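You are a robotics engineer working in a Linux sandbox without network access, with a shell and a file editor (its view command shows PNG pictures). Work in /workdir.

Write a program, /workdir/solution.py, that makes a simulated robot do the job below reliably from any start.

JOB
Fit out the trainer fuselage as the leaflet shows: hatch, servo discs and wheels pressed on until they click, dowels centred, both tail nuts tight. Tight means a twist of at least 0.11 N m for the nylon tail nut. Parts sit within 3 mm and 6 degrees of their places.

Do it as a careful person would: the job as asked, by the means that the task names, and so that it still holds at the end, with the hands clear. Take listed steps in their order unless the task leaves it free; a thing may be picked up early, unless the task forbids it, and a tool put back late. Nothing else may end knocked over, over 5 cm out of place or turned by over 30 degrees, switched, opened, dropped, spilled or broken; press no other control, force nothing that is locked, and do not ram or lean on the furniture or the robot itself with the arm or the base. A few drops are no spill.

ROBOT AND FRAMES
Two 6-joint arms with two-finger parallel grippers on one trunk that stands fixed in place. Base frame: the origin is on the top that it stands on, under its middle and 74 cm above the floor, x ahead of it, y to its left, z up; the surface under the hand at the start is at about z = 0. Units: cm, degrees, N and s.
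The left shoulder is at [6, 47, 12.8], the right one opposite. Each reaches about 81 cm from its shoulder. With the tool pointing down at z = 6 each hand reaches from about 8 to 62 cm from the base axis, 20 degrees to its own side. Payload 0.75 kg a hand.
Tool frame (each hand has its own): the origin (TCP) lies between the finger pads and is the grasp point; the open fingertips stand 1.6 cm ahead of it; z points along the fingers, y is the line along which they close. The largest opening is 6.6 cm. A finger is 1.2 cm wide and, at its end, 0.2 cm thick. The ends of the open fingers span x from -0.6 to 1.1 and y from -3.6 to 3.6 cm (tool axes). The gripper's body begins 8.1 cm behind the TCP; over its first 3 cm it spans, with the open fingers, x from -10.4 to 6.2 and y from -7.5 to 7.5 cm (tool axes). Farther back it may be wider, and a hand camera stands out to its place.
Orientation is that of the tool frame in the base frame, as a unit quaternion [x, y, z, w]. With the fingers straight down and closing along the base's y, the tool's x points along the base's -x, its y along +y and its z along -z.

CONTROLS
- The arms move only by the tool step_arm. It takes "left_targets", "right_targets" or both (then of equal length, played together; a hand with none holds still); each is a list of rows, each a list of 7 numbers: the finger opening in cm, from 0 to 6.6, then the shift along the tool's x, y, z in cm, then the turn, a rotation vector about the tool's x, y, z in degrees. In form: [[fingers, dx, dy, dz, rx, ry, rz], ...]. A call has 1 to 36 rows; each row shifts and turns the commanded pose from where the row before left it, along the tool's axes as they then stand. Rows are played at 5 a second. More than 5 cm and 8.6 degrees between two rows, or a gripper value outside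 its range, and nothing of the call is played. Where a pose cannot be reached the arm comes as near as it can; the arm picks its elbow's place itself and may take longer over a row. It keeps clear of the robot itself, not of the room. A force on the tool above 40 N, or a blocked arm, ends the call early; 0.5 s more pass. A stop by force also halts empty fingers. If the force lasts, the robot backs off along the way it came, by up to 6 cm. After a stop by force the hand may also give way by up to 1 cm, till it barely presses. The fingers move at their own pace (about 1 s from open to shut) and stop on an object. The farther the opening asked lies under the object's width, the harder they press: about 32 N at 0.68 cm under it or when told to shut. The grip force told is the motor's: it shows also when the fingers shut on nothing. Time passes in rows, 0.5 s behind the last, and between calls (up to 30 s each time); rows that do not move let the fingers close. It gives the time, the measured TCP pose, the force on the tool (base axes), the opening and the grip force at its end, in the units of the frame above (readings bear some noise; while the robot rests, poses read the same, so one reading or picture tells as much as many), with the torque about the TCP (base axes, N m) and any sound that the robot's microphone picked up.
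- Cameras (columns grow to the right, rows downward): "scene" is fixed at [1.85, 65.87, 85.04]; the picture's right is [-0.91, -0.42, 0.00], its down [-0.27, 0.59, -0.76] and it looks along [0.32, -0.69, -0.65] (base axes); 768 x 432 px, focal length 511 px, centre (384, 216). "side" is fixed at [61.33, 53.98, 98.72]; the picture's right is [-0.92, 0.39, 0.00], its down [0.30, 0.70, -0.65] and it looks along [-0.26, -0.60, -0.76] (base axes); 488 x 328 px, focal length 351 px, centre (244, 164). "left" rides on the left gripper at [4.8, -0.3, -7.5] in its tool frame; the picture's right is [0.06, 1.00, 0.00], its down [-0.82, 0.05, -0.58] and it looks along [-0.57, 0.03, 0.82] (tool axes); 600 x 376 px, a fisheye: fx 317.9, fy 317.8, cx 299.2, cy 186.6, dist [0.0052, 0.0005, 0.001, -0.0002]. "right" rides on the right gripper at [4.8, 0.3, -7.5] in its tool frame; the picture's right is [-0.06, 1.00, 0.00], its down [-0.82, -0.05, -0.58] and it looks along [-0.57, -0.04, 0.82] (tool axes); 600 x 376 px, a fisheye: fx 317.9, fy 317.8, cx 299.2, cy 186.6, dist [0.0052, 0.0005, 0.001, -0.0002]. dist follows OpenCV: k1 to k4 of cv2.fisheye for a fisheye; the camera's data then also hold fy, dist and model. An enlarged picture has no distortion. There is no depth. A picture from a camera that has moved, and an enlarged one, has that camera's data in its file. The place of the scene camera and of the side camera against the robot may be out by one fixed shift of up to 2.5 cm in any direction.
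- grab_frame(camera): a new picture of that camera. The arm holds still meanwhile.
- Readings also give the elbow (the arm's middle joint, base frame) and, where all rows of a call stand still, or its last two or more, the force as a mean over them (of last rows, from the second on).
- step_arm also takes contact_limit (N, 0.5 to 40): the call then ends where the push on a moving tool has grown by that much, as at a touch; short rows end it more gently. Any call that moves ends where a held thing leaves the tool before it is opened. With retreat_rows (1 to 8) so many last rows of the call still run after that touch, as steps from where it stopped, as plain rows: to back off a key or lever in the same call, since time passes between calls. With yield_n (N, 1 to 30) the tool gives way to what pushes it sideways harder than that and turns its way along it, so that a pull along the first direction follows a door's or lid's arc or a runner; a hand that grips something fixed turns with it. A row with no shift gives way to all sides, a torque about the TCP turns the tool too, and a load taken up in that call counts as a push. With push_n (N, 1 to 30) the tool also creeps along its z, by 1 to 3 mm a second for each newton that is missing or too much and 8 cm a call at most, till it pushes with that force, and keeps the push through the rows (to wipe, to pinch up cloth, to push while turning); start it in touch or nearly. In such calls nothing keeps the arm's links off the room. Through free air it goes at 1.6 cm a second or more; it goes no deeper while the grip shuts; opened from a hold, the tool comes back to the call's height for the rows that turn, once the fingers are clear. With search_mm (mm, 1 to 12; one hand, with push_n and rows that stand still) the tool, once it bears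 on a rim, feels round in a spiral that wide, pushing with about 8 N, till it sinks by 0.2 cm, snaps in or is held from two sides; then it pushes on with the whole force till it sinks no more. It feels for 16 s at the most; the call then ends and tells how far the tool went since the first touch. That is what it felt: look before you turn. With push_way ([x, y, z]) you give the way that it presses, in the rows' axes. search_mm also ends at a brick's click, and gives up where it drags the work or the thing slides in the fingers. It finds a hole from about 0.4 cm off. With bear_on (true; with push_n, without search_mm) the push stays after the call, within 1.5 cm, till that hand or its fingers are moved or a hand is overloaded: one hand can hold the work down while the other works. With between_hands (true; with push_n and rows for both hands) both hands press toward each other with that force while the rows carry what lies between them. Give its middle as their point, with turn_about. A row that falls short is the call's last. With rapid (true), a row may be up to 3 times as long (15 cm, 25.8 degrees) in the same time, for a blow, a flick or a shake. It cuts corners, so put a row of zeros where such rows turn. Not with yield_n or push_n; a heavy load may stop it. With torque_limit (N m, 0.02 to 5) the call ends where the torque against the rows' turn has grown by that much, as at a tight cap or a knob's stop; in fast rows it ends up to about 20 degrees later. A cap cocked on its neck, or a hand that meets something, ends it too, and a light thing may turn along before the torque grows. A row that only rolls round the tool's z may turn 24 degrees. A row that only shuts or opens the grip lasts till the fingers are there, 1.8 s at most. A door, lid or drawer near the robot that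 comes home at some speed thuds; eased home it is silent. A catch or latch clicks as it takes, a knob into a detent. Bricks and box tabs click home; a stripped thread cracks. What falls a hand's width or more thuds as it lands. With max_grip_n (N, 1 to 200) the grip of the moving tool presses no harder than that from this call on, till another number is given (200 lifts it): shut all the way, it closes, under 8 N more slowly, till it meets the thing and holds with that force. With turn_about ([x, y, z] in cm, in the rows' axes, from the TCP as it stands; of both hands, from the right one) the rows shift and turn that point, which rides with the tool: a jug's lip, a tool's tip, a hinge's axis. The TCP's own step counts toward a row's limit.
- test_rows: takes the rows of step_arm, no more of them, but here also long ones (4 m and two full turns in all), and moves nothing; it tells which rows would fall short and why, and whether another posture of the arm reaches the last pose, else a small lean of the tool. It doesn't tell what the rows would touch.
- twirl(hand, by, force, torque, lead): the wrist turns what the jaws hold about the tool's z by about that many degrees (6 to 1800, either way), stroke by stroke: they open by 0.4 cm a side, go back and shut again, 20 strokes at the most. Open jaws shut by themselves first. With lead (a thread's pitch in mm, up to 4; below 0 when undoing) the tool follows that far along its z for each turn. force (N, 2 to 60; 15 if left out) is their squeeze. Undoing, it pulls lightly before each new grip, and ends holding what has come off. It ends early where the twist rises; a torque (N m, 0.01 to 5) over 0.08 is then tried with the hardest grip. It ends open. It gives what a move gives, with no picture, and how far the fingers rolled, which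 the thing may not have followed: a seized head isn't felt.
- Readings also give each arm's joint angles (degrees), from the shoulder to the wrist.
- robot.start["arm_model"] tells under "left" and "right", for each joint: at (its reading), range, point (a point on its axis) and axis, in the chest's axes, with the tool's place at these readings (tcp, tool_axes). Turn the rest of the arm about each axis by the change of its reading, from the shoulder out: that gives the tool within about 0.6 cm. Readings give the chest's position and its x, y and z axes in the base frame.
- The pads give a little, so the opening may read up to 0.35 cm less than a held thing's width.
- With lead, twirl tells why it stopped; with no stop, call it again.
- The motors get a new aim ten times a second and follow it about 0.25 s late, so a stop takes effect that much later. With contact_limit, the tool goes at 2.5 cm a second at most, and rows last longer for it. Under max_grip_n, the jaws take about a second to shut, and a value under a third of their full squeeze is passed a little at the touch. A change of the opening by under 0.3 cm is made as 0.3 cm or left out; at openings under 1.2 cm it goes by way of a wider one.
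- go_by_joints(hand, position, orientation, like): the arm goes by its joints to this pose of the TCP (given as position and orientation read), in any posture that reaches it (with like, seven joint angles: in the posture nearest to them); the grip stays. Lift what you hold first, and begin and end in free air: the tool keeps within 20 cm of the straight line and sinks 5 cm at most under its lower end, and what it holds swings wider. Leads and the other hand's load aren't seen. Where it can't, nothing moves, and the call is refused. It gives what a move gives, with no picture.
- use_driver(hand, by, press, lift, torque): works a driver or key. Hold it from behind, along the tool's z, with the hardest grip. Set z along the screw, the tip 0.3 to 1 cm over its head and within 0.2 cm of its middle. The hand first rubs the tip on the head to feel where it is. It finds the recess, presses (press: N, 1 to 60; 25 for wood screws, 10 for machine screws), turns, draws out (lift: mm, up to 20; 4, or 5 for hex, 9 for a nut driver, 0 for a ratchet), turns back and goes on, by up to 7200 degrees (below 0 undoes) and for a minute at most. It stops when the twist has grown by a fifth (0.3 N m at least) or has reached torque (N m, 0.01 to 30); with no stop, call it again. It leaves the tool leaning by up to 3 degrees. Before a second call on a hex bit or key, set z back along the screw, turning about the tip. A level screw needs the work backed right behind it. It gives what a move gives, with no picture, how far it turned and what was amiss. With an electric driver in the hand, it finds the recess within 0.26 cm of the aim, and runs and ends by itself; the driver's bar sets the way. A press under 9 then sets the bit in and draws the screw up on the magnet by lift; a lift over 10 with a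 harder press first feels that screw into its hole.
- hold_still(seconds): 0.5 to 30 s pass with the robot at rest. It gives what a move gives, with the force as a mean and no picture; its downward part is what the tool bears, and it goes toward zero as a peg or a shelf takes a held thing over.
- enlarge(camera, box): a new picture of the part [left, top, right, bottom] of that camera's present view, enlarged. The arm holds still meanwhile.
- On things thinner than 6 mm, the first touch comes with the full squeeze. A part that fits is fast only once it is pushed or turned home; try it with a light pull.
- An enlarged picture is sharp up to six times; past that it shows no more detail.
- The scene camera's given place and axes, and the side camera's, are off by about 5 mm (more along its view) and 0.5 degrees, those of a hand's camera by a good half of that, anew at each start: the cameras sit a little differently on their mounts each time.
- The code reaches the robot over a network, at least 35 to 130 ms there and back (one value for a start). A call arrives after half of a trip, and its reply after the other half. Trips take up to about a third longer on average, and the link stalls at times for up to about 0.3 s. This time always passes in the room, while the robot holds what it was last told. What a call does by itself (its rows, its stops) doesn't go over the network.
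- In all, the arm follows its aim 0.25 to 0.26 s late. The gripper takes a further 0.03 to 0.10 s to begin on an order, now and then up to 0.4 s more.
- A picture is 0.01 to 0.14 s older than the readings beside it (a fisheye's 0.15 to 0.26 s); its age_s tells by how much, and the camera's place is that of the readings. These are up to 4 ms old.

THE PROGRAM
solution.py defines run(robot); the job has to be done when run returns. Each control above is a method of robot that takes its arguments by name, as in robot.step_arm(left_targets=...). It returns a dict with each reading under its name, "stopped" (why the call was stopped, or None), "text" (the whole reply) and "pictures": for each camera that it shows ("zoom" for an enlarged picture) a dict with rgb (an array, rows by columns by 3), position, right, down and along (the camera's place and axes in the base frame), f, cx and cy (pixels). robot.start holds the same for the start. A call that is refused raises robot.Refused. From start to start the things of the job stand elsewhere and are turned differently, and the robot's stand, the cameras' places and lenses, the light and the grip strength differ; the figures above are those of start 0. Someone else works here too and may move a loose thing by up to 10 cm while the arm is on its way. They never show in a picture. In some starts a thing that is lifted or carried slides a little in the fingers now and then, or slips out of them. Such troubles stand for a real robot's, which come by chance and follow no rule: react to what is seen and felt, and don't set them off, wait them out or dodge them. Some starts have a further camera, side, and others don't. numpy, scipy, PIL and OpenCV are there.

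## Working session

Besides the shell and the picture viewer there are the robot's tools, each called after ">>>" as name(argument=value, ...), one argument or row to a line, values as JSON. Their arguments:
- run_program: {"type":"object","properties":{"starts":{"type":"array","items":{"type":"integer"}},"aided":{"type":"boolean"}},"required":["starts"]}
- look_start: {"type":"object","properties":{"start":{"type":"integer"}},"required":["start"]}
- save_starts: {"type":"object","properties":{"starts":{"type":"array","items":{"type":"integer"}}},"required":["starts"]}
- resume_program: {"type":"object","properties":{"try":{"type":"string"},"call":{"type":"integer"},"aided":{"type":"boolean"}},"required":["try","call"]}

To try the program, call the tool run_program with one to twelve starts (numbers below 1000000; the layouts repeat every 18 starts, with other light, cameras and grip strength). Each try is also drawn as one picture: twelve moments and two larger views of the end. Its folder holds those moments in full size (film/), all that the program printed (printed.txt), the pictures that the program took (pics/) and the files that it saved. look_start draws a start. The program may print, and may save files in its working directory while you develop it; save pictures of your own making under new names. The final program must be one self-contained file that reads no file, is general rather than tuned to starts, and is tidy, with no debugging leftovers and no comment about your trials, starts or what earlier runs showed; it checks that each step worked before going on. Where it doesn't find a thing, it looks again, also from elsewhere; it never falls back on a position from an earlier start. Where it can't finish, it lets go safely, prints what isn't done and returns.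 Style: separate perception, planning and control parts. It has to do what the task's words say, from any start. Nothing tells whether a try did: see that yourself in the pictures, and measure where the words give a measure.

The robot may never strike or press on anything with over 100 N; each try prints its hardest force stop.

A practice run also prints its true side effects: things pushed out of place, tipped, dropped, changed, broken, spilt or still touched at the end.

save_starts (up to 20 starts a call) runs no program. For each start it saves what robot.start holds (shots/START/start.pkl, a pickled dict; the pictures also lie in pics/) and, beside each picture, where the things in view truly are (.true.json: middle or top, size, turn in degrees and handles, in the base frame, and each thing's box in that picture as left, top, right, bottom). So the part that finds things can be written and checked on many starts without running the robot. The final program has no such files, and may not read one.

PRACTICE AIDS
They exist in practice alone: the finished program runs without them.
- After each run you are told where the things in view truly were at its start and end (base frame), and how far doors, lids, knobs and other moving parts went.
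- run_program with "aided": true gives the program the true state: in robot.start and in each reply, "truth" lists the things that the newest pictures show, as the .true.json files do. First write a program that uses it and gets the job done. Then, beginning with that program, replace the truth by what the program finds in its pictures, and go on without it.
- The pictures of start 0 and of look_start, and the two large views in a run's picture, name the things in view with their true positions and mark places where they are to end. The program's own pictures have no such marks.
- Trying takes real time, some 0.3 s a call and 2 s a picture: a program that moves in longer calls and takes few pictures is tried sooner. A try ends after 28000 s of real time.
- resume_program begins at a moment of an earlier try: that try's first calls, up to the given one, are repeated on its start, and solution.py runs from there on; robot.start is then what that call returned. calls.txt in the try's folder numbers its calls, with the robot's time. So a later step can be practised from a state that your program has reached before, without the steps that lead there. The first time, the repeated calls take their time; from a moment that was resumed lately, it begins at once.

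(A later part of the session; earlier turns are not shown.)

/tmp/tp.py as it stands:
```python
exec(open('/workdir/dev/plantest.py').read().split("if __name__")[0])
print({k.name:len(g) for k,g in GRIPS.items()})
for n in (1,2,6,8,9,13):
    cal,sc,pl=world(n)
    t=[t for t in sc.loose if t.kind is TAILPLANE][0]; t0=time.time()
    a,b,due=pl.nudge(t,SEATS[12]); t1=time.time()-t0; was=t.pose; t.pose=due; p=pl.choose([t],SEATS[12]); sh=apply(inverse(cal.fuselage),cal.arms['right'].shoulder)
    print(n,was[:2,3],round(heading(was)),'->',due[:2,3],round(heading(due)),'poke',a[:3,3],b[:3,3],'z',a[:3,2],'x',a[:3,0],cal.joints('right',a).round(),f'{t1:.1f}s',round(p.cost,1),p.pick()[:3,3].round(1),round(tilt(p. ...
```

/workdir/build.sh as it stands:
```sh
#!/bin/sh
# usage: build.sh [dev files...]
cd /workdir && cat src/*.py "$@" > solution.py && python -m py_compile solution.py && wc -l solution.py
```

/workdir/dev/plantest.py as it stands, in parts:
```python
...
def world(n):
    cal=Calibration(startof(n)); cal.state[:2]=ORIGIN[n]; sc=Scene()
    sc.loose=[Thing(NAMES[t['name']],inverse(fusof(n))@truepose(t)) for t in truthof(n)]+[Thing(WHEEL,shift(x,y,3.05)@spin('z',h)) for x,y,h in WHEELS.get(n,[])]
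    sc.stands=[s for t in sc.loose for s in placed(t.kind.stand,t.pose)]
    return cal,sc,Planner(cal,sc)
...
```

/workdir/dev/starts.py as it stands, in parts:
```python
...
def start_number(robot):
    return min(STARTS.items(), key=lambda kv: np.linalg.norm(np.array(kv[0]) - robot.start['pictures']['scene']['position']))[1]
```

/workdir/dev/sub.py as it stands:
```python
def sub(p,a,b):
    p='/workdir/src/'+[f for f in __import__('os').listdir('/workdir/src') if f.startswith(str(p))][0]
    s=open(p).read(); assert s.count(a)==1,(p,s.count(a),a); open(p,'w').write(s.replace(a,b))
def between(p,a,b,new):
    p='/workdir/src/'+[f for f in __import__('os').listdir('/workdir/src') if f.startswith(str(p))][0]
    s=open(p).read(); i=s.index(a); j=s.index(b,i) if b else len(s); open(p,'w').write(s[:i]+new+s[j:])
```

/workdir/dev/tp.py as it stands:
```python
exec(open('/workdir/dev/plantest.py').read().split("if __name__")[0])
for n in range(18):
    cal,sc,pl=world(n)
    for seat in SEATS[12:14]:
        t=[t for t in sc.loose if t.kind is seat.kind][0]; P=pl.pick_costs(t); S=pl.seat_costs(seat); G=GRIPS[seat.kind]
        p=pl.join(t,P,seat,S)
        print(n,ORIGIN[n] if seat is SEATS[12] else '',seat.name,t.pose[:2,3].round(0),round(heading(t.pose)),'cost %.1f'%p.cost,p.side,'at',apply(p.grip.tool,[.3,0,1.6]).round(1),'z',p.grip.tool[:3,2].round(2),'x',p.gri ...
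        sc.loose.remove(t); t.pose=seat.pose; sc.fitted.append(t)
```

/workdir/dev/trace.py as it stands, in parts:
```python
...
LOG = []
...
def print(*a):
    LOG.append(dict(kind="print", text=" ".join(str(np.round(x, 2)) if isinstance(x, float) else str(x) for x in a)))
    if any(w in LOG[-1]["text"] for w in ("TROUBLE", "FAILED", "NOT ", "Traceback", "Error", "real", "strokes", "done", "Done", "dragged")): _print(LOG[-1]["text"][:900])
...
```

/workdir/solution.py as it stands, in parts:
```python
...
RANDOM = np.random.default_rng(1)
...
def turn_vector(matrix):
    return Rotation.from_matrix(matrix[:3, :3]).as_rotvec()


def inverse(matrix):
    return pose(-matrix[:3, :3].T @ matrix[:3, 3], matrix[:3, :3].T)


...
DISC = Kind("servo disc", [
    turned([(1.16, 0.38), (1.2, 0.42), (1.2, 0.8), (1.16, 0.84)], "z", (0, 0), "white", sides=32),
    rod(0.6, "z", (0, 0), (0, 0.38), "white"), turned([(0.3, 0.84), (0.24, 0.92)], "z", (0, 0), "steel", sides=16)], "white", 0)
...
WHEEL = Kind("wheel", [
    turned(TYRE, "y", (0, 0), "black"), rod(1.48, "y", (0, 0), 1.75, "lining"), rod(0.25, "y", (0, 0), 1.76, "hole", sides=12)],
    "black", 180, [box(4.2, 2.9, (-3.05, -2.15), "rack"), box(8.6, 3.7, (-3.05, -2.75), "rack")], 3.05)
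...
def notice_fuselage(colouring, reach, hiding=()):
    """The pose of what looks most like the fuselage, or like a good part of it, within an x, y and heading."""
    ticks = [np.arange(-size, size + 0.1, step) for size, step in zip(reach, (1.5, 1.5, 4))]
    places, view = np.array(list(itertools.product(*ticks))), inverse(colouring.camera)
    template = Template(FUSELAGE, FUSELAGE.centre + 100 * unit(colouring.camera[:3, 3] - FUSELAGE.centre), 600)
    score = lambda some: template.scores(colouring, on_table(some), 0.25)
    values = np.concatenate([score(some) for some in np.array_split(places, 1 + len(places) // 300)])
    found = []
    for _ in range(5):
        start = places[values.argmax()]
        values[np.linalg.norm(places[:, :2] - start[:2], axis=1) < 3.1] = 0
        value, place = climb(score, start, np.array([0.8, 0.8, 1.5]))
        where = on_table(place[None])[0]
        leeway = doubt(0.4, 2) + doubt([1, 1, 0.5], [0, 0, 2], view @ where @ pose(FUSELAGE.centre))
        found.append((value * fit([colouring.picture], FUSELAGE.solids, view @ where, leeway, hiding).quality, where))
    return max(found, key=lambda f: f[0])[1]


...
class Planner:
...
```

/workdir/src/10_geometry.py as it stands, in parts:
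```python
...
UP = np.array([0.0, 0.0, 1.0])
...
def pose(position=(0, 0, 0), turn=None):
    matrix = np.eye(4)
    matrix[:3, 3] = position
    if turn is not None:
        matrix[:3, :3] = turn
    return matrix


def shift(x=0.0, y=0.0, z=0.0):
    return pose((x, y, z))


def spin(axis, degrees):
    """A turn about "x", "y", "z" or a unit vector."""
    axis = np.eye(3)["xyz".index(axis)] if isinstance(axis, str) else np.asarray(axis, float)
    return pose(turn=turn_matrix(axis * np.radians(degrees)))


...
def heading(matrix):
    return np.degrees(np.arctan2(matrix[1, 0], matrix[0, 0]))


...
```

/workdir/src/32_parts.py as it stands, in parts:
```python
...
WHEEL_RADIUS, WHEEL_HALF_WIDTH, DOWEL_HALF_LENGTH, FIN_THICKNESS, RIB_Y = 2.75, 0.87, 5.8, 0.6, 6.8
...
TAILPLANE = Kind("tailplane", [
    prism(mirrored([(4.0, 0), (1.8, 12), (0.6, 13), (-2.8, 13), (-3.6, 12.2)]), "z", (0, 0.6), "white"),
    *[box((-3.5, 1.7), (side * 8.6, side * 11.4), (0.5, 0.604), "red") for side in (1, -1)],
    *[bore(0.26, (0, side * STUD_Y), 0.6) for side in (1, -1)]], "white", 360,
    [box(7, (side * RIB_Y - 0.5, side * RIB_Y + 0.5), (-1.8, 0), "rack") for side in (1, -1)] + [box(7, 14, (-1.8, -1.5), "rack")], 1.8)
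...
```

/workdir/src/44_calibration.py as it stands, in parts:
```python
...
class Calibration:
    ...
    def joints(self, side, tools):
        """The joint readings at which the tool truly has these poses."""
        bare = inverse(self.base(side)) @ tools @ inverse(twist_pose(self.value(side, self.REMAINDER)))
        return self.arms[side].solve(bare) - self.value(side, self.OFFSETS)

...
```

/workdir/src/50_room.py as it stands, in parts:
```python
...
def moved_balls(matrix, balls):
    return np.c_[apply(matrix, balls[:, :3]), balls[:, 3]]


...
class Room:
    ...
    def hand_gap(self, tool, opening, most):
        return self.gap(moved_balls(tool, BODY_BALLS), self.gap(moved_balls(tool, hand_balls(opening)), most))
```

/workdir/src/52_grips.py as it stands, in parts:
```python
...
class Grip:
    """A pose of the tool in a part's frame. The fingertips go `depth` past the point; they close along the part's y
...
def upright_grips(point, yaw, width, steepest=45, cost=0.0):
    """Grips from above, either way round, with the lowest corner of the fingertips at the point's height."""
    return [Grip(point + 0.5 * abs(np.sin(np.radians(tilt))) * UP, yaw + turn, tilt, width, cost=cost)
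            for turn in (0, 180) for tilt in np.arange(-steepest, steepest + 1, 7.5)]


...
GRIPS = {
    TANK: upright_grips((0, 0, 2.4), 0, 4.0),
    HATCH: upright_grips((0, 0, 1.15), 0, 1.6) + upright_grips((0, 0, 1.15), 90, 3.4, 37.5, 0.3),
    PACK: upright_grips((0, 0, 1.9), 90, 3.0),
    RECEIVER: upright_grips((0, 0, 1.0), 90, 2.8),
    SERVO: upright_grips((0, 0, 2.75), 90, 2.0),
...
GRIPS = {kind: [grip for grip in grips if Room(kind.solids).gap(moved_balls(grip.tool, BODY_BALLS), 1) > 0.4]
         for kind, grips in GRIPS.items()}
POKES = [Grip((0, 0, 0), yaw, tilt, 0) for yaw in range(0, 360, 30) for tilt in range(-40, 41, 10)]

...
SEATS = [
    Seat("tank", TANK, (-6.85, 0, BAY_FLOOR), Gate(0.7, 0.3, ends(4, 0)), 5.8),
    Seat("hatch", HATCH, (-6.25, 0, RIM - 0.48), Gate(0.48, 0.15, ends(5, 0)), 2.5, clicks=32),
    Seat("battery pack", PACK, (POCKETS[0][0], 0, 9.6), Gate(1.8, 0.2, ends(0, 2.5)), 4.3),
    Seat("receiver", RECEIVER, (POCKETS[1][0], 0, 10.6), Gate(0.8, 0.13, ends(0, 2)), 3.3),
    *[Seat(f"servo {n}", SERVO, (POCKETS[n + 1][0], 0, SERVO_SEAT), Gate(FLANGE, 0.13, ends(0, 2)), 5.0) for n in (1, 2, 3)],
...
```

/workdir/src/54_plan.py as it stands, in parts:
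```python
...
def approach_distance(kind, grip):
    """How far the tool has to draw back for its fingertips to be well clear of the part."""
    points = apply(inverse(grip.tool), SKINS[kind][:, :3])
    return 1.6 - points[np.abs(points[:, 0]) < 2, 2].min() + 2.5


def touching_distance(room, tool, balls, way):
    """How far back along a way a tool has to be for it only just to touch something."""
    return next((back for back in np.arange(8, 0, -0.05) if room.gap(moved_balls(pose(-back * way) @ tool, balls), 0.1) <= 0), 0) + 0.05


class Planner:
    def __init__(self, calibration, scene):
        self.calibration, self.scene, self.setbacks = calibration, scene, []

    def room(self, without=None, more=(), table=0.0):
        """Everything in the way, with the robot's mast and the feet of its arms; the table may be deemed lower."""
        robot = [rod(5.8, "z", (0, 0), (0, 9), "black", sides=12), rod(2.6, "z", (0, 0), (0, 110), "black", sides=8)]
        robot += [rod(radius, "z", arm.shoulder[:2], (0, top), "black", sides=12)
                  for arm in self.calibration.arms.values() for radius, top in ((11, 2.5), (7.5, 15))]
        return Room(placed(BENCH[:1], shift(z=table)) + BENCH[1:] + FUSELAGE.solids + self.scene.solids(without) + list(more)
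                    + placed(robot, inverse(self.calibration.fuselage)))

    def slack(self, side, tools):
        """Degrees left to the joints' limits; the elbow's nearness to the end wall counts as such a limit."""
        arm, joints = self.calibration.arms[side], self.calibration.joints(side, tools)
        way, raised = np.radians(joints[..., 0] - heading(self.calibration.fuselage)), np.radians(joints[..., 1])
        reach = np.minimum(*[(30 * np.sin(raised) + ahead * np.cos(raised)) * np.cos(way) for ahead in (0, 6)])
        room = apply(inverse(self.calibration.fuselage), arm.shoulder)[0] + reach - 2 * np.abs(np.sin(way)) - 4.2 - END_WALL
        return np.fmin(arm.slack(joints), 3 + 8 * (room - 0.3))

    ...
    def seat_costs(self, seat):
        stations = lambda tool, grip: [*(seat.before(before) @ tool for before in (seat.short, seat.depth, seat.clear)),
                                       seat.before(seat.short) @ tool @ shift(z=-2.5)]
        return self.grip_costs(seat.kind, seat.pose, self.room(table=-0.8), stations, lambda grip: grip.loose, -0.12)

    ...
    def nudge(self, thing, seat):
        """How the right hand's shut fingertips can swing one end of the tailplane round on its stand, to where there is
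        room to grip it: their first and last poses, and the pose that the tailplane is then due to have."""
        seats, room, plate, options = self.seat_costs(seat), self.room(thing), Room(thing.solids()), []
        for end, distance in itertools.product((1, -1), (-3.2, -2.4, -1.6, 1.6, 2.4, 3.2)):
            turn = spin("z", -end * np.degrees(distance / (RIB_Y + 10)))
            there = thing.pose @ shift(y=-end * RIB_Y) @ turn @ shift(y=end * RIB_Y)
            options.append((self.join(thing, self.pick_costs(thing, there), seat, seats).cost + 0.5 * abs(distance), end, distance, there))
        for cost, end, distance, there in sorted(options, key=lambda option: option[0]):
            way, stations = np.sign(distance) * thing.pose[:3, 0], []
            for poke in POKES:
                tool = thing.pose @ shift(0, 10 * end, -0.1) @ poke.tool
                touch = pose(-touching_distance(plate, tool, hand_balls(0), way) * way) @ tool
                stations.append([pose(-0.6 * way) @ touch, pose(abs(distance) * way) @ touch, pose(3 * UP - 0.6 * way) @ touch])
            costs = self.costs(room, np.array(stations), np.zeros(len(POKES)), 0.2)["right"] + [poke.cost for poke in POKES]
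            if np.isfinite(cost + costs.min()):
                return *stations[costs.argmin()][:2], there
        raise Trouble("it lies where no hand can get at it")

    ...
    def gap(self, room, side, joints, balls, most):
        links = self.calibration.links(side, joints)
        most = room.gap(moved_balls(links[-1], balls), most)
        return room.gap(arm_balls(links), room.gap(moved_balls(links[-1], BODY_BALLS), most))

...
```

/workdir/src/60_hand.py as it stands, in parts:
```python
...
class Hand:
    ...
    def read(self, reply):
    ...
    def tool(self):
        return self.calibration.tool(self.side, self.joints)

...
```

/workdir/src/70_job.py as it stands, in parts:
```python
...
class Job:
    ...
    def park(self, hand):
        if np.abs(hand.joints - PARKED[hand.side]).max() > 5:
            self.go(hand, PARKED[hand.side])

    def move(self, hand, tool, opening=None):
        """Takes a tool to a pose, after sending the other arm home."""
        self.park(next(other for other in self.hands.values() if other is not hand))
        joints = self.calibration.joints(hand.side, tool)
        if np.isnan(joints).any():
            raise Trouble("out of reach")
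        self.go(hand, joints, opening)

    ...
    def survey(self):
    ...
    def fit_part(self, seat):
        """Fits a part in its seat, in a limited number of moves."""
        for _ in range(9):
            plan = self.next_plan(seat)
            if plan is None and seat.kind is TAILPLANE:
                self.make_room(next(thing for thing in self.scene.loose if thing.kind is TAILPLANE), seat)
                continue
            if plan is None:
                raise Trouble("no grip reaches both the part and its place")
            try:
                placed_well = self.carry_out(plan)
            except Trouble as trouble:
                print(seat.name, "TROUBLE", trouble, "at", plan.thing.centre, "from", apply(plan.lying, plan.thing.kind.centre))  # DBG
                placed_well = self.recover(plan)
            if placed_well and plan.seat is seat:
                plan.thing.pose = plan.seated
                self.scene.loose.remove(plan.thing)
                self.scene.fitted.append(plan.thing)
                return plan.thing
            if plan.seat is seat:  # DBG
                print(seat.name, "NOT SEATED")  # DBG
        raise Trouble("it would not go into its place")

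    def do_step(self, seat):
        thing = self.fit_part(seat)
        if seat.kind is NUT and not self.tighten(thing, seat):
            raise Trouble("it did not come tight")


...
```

```bash
cd /workdir; cat > /tmp/tp3.py <<'E'
exec(open('/workdir/dev/plantest.py').read().split("if __name__")[0])
n=1
cal,sc,pl=world(n); self=pl; seat=SEATS[12]
thing=[t for t in sc.loose if t.kind is TAILPLANE][0]
seats=self.seat_costs(seat); room=self.room(thing,table=-0.8)
print(thing.pose[:3,3],heading(thing.pose))
for end,distance in ((-1,2.4),(-1,3.2),(1,3.2)):
    turn = spin("z", -end * np.degrees(distance / (RIB_Y + 10)))
    there = thing.pose @ shift(y=-end * RIB_Y) @ turn @ shift(y=end * RIB_Y)
    print(end,distance)
    for k,g in enumerate(GRIPS[TAILPLANE]):
        if g.tool[1,3]*end<0 or not np.isfinite(seats['right'][0][k]) or k%2: continue
        T=there@g.tool; st=np.array([T,T@shift(z=-1.5),T@shift(z=-approach_distance(TAILPLANE,g)),shift(z=3)@T])
        if self.slack('right',st).min()>-15: print('  ',T[:3,3],T[:3,2],self.slack('right',st).round(),[round(float(room.hand_gap(t,g.open,1)),2) for t in st],cal.joints('right',T).round())
E
timeout 550 python /tmp/tp3.py
```

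```text
[-71.1   14.88   1.8 ] 6.000000000000009
-1 2.4
   [-68.4    5.62   3.  ] [ 0.06 -0.25 -0.97] [24. 27. 32. 30.] [-0.69, -0.78, -0.92, -0.69] [-34.  -1. 135.  18.  38. -62.]
   [-68.46   5.85   2.99] [ 0.12 -0.48 -0.87] [20. 22. 23. 25.] [-1.22, -1.41, -1.7, -1.22] [-43.  -3. 142.  50.  34. -98.]
   [-68.16   4.13   3.  ] [ 0.06 -0.25 -0.97] [24. 27. 32. 30.] [-0.45, -0.54, -0.68, -0.45] [-32.   0. 133.  18.  38. -59.]
   [-68.22   4.36   2.99] [ 0.12 -0.48 -0.87] [18. 21. 25. 24.] [-0.98, -1.17, -1.54, -0.98] [-40.  -1. 140.  49.  32. -95.]
-1 3.2
   [-67.64   5.8    3.  ] [ 0.08 -0.25 -0.97] [24. 27. 31. 31.] [-0.04, -0.16, -0.32, -0.04] [-33.  -2. 136.  19.  38. -64.]
   [-67.71   6.02   2.99] [ 0.15 -0.48 -0.87] [21. 22. 23. 24.] [-0.68, -0.9, -1.24, -0.68] [ -43.   -3.  143.   49.   35. -100.]
   [-67.33   4.33   3.  ] [ 0.08 -0.25 -0.97] [24. 27. 32. 30.] [0.27, 0.16, -0.01, 0.27] [-31.  -0. 133.  18.  38. -62.]
   [-67.4    4.55   2.99] [ 0.15 -0.48 -0.87] [19. 22. 25. 25.] [-0.37, -0.58, -1.02, -0.37] [-40.  -2. 141.  49.  33. -97.]
1 3.2
   [-69.55  25.09   2.69] [-0.04 -0.5  -0.87] [4. 6. 3. 8.] [-0.72, -0.66, -0.99, -0.72] [-98. -20. 161.  41.  50.  57.]
   [-69.67  23.73   2.69] [ 0.04  0.5  -0.87] [25. 27. 30. 27.] [-1.61, -1.67, -1.78, -1.61] [-40.  -1. 140. -18.  67. -24.]
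   [-69.65  23.9    2.84] [ 0.02  0.26 -0.97] [19. 20. 23. 21.] [-1.42, -1.46, -1.5, -1.42] [-48. -11. 146. -12.  57. -35.]
   [-69.64  24.11   2.95] [-0. -0. -1.] [13. 14. 17. 16.] [-1.21, -1.21, -1.21, -1.21] [-60. -20. 152.   0.  48. -55.]
   [-69.62  24.34   3.  ] [-0.02 -0.26 -0.97] [ 8.  9. 12. 11.] [-0.98, -0.95, -0.9, -0.98] [-77. -25. 157.  21.  45. -86.]
   [-69.6   24.57   2.99] [-0.04 -0.5  -0.87] [5. 6. 5. 8.] [-0.77, -0.7, -0.91, -0.77] [ -96.  -21.  160.   41.   50. -121.]
   [-69.55  26.6    2.69] [-0.04 -0.5  -0.87] [ 5.  3. -2.  6.] [-0.74, -0.86, -0.91, -0.74] [-104.  -20.  160.   39.   52.   53.]
   [-69.67  25.23   2.69] [ 0.04  0.5  -0.87] [22. 24. 29. 25.] [-1.61, -1.67, -1.8, -1.61] [-42.  -2. 143. -19.  66. -25.]
   [-69.65  25.41   2.84] [ 0.02  0.26 -0.97] [17. 19. 22. 20.] [-1.42, -1.46, -1.51, -1.42] [-51. -13. 148. -13.  56. -38.]
   [-69.64  25.62   2.95] [-0. -0. -1.] [12. 13. 16. 15.] [-1.21, -1.21, -1.21, -1.21] [-64. -22. 153.   0.  48. -59.]
   [-69.62  25.85   3.  ] [-0.02 -0.26 -0.97] [ 8.  9. 11. 11.] [-0.99, -0.95, -0.9, -0.99] [-82. -25. 157.  20.  46. -91.]
   [-69.6   26.08   2.99] [-0.04 -0.5  -0.87] [5. 5. 1. 8.] [-0.77, -0.8, -0.9, -0.77] [-102.  -21.  160.   39.   52. -125.]
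```

```bash
cd /workdir; cat > /tmp/ed.py <<'E'
exec(open('/workdir/dev/sub.py').read())
between(54,'    return next((back for','\n\nclass Planner','''    back = 4.0
    for step in 2 * 0.5 ** np.arange(8):
        back += step if room.gap(moved_balls(pose(-back * way) @ tool, balls), 0.1) <= 0 else -step
    return back
''')
sub(52,'POKES = [Grip((0, 0, 0), yaw, tilt, 0) for yaw in range(0, 360, 30) for tilt in range(-40, 41, 10)]','POKES = [grip for yaw in range(0, 180, 15) for grip in upright_grips((0, 0, 0.1), yaw, 0)]')
sub(54,'shift(0, 10 * end, -0.1) @ poke.tool','shift(y=10 * end) @ poke.tool')
sub(54,'[pose(-0.6 * way) @ touch, pose(abs(distance) * way) @ touch, pose(3 * UP - 0.6 * way) @ touch]','[pose(move) @ touch for move in (-0.5 * way, abs(distance) * way, 3 * UP - 0.5 * way)]')
sub(54,'(-3.2, -2.4, -1.6, 1.6, 2.4, 3.2)','(-3.6, -2.6, -1.6, 1.6, 2.6, 3.6, 4.6)')
E
python /tmp/ed.py; timeout 550 python /tmp/tp.py
```

```text
{'tank': 26, 'hatch': 48, 'battery pack': 26, 'receiver': 26, 'servo': 26, 'servo disc': 18, 'dowel': 7, 'tailplane': 80, 'fin': 118, 'tail nut': 25, 'wheel': 15}
1 [-71.1   14.88] 6 -> [-69.3   15.32] 22 poke [-74.02   4.79   3.39] [-68.95   5.33   3.39] z [-0.47 -0.18 -0.87] x [-0.81 -0.31  0.5 ] [-22.   1. 137. -47.  30. -94.] 1.2s 0.3 [-66.3   6.2   3. ] 15 r 29.3
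2 [-69.9    5.41] -3 -> [-68.46   5.18] -15 poke [-73.77  15.02   3.29] [-69.68  14.81   3.29] z [-0.51  0.33 -0.79] x [-0.67  0.43  0.61] [  2.   0. 142. -33.  66. -34.] 0.8s 0.3 [-66.7  14.    2.8] 15 r 19.1
6 [-71.2    5.22] -6 -> [-69.4    4.78] -22 poke [-74.41  15.3    3.29] [-69.34  14.77   3.29] z [-0.57  0.22 -0.79] x [-0.74  0.28  0.61] [  4.  -4. 147. -39.  61. -39.] 1.3s 0.8 [-66.7  13.4   2.8] 15 r 19.8
8 [-69.5    8.12] -6 -> [-68.46   7.93] -15 poke [-72.87  17.92   3.29] [-69.78  17.6    3.29] z [-0.49  0.36 -0.79] x [-0.64  0.47  0.61] [  4.  -3. 146. -31.  66. -30.] 1.3s 0.9 [-66.8  16.8   2.8] 15 r 16.4
9 [-70.2  -4.4] 0 -> [-68.75  -4.56] -12 poke [-74.49   6.27   3.17] [-70.39   6.27   3.17] z [-0.61 -0.35 -0.71] x [-0.61 -0.35  0.71] [ -6.   4. 142. -86.  35. -51.] 1.2s 0.0 [-67.4   4.6   3. ] 0 r 34.4
13 [-67.57  -2.19] -32 -> [-68.88  -1.56] -20 poke [-59.77   4.83   3.65] [-63.24   7.     3.65] z [ 0.06 -0.25 -0.97] x [-0.22  0.94 -0.26] [  9.  -9. 141.   2.  32.  -6.] 1.6s 0.3 [-66.4   7.1   2.8] 15 r 26.0
```

```bash
cd /workdir; cat > dev/x2.py <<'E'
TIME_LIMIT = 1100
def MISAIM(seat, attempt):
    if seat.kind is DISC and seat.clicks and attempt == 0:
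        a = RANDOM.uniform(0, 6.28); print("misaim", 0.2 * np.cos(a), 0.2 * np.sin(a)); return shift(0.2 * np.cos(a), 0.2 * np.sin(a))
    return np.eye(4)
def reach_map(job):
    hand = job.hands["right"]; sh = hand.arm.shoulder; rng = np.random.default_rng(0)
    job.move(hand, job.calibration.tool("right", np.array([0, -5, 110, 0, 70, 0.])))
    for i in range(140):
        r, az, t, yaw = rng.uniform(12, 22), rng.uniform(-60, 30), rng.choice([-15, 0, 15, 30]), rng.uniform(-40, 40)
        T = pose([sh[0], sh[1], 2.9]) @ spin("z", az) @ shift(x=r) @ spin("z", yaw) @ spin("y", 180 + t)
        step = inverse(hand.command) @ T
        try: txt = job.robot.test_rows(right_targets=[[6.6, *map(float, step[:3, 3]), *map(float, np.degrees(turn_vector(step)))]])["text"]
        except Exception as e: txt = repr(e)
        LOG.append(dict(kind="reach", T=T, par=(r, az, t, yaw), text=txt))
def experiment(robot):
    n = start_number(robot)
    job = Job(robot); job.survey()
    if n == 4:
        GRIPS[WHEEL].append(Grip((0, 0, 0), 90, 10, 5.5, 0.6, aside=0.4)); SEATS[16].short = 1.45; SEATS[16].clear = 2.6
        inner = Planner.seat_costs
        def forced(self, seat):
            r = inner(self, seat)
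            if seat is SEATS[16]:
                r["right"][0][-1] = 0; r["right"][1][-1] = seat.pose @ spin("y", -13) @ spin("z", 180)
            return r
        Planner.seat_costs = forced
    if n == 1: reach_map(job)
    todo = {17: (12, 13, 14, 15), 6: (12, 13, 14, 15), 8: (12, 13, 14, 15), 1: (12, 13, 15), 15: (16, 17, 10, 11, 0, 1), 14: (16, 17, 10, 11, 12, 13), 4: (16, 17, 10, 11, 12)}.get(n, (*range(4, 12), 16, 17))
    for i in todo:
        try: job.do_step(SEATS[i])
        except Trouble as e:
            print(SEATS[i].name, "FAILED", e)
            if i in (12, 13): break
    for hand in job.hands.values(): job.park(hand)
E
sed -i 's/for _ in range(9):\n            plan/XX/' src/70_job.py; ./build.sh dev/trace.py dev/starts.py dev/x2.py; python - <<'E'
import re
s=open('/workdir/solution.py').read()
s=s.replace("        for _ in range(9):\n            plan","        for _ in range(5):\n            plan"); open('/workdir/solution.py','w').write(s)
E
python -m pyflakes solution.py 2>/dev/null | head
```

```text
2260 solution.py
```

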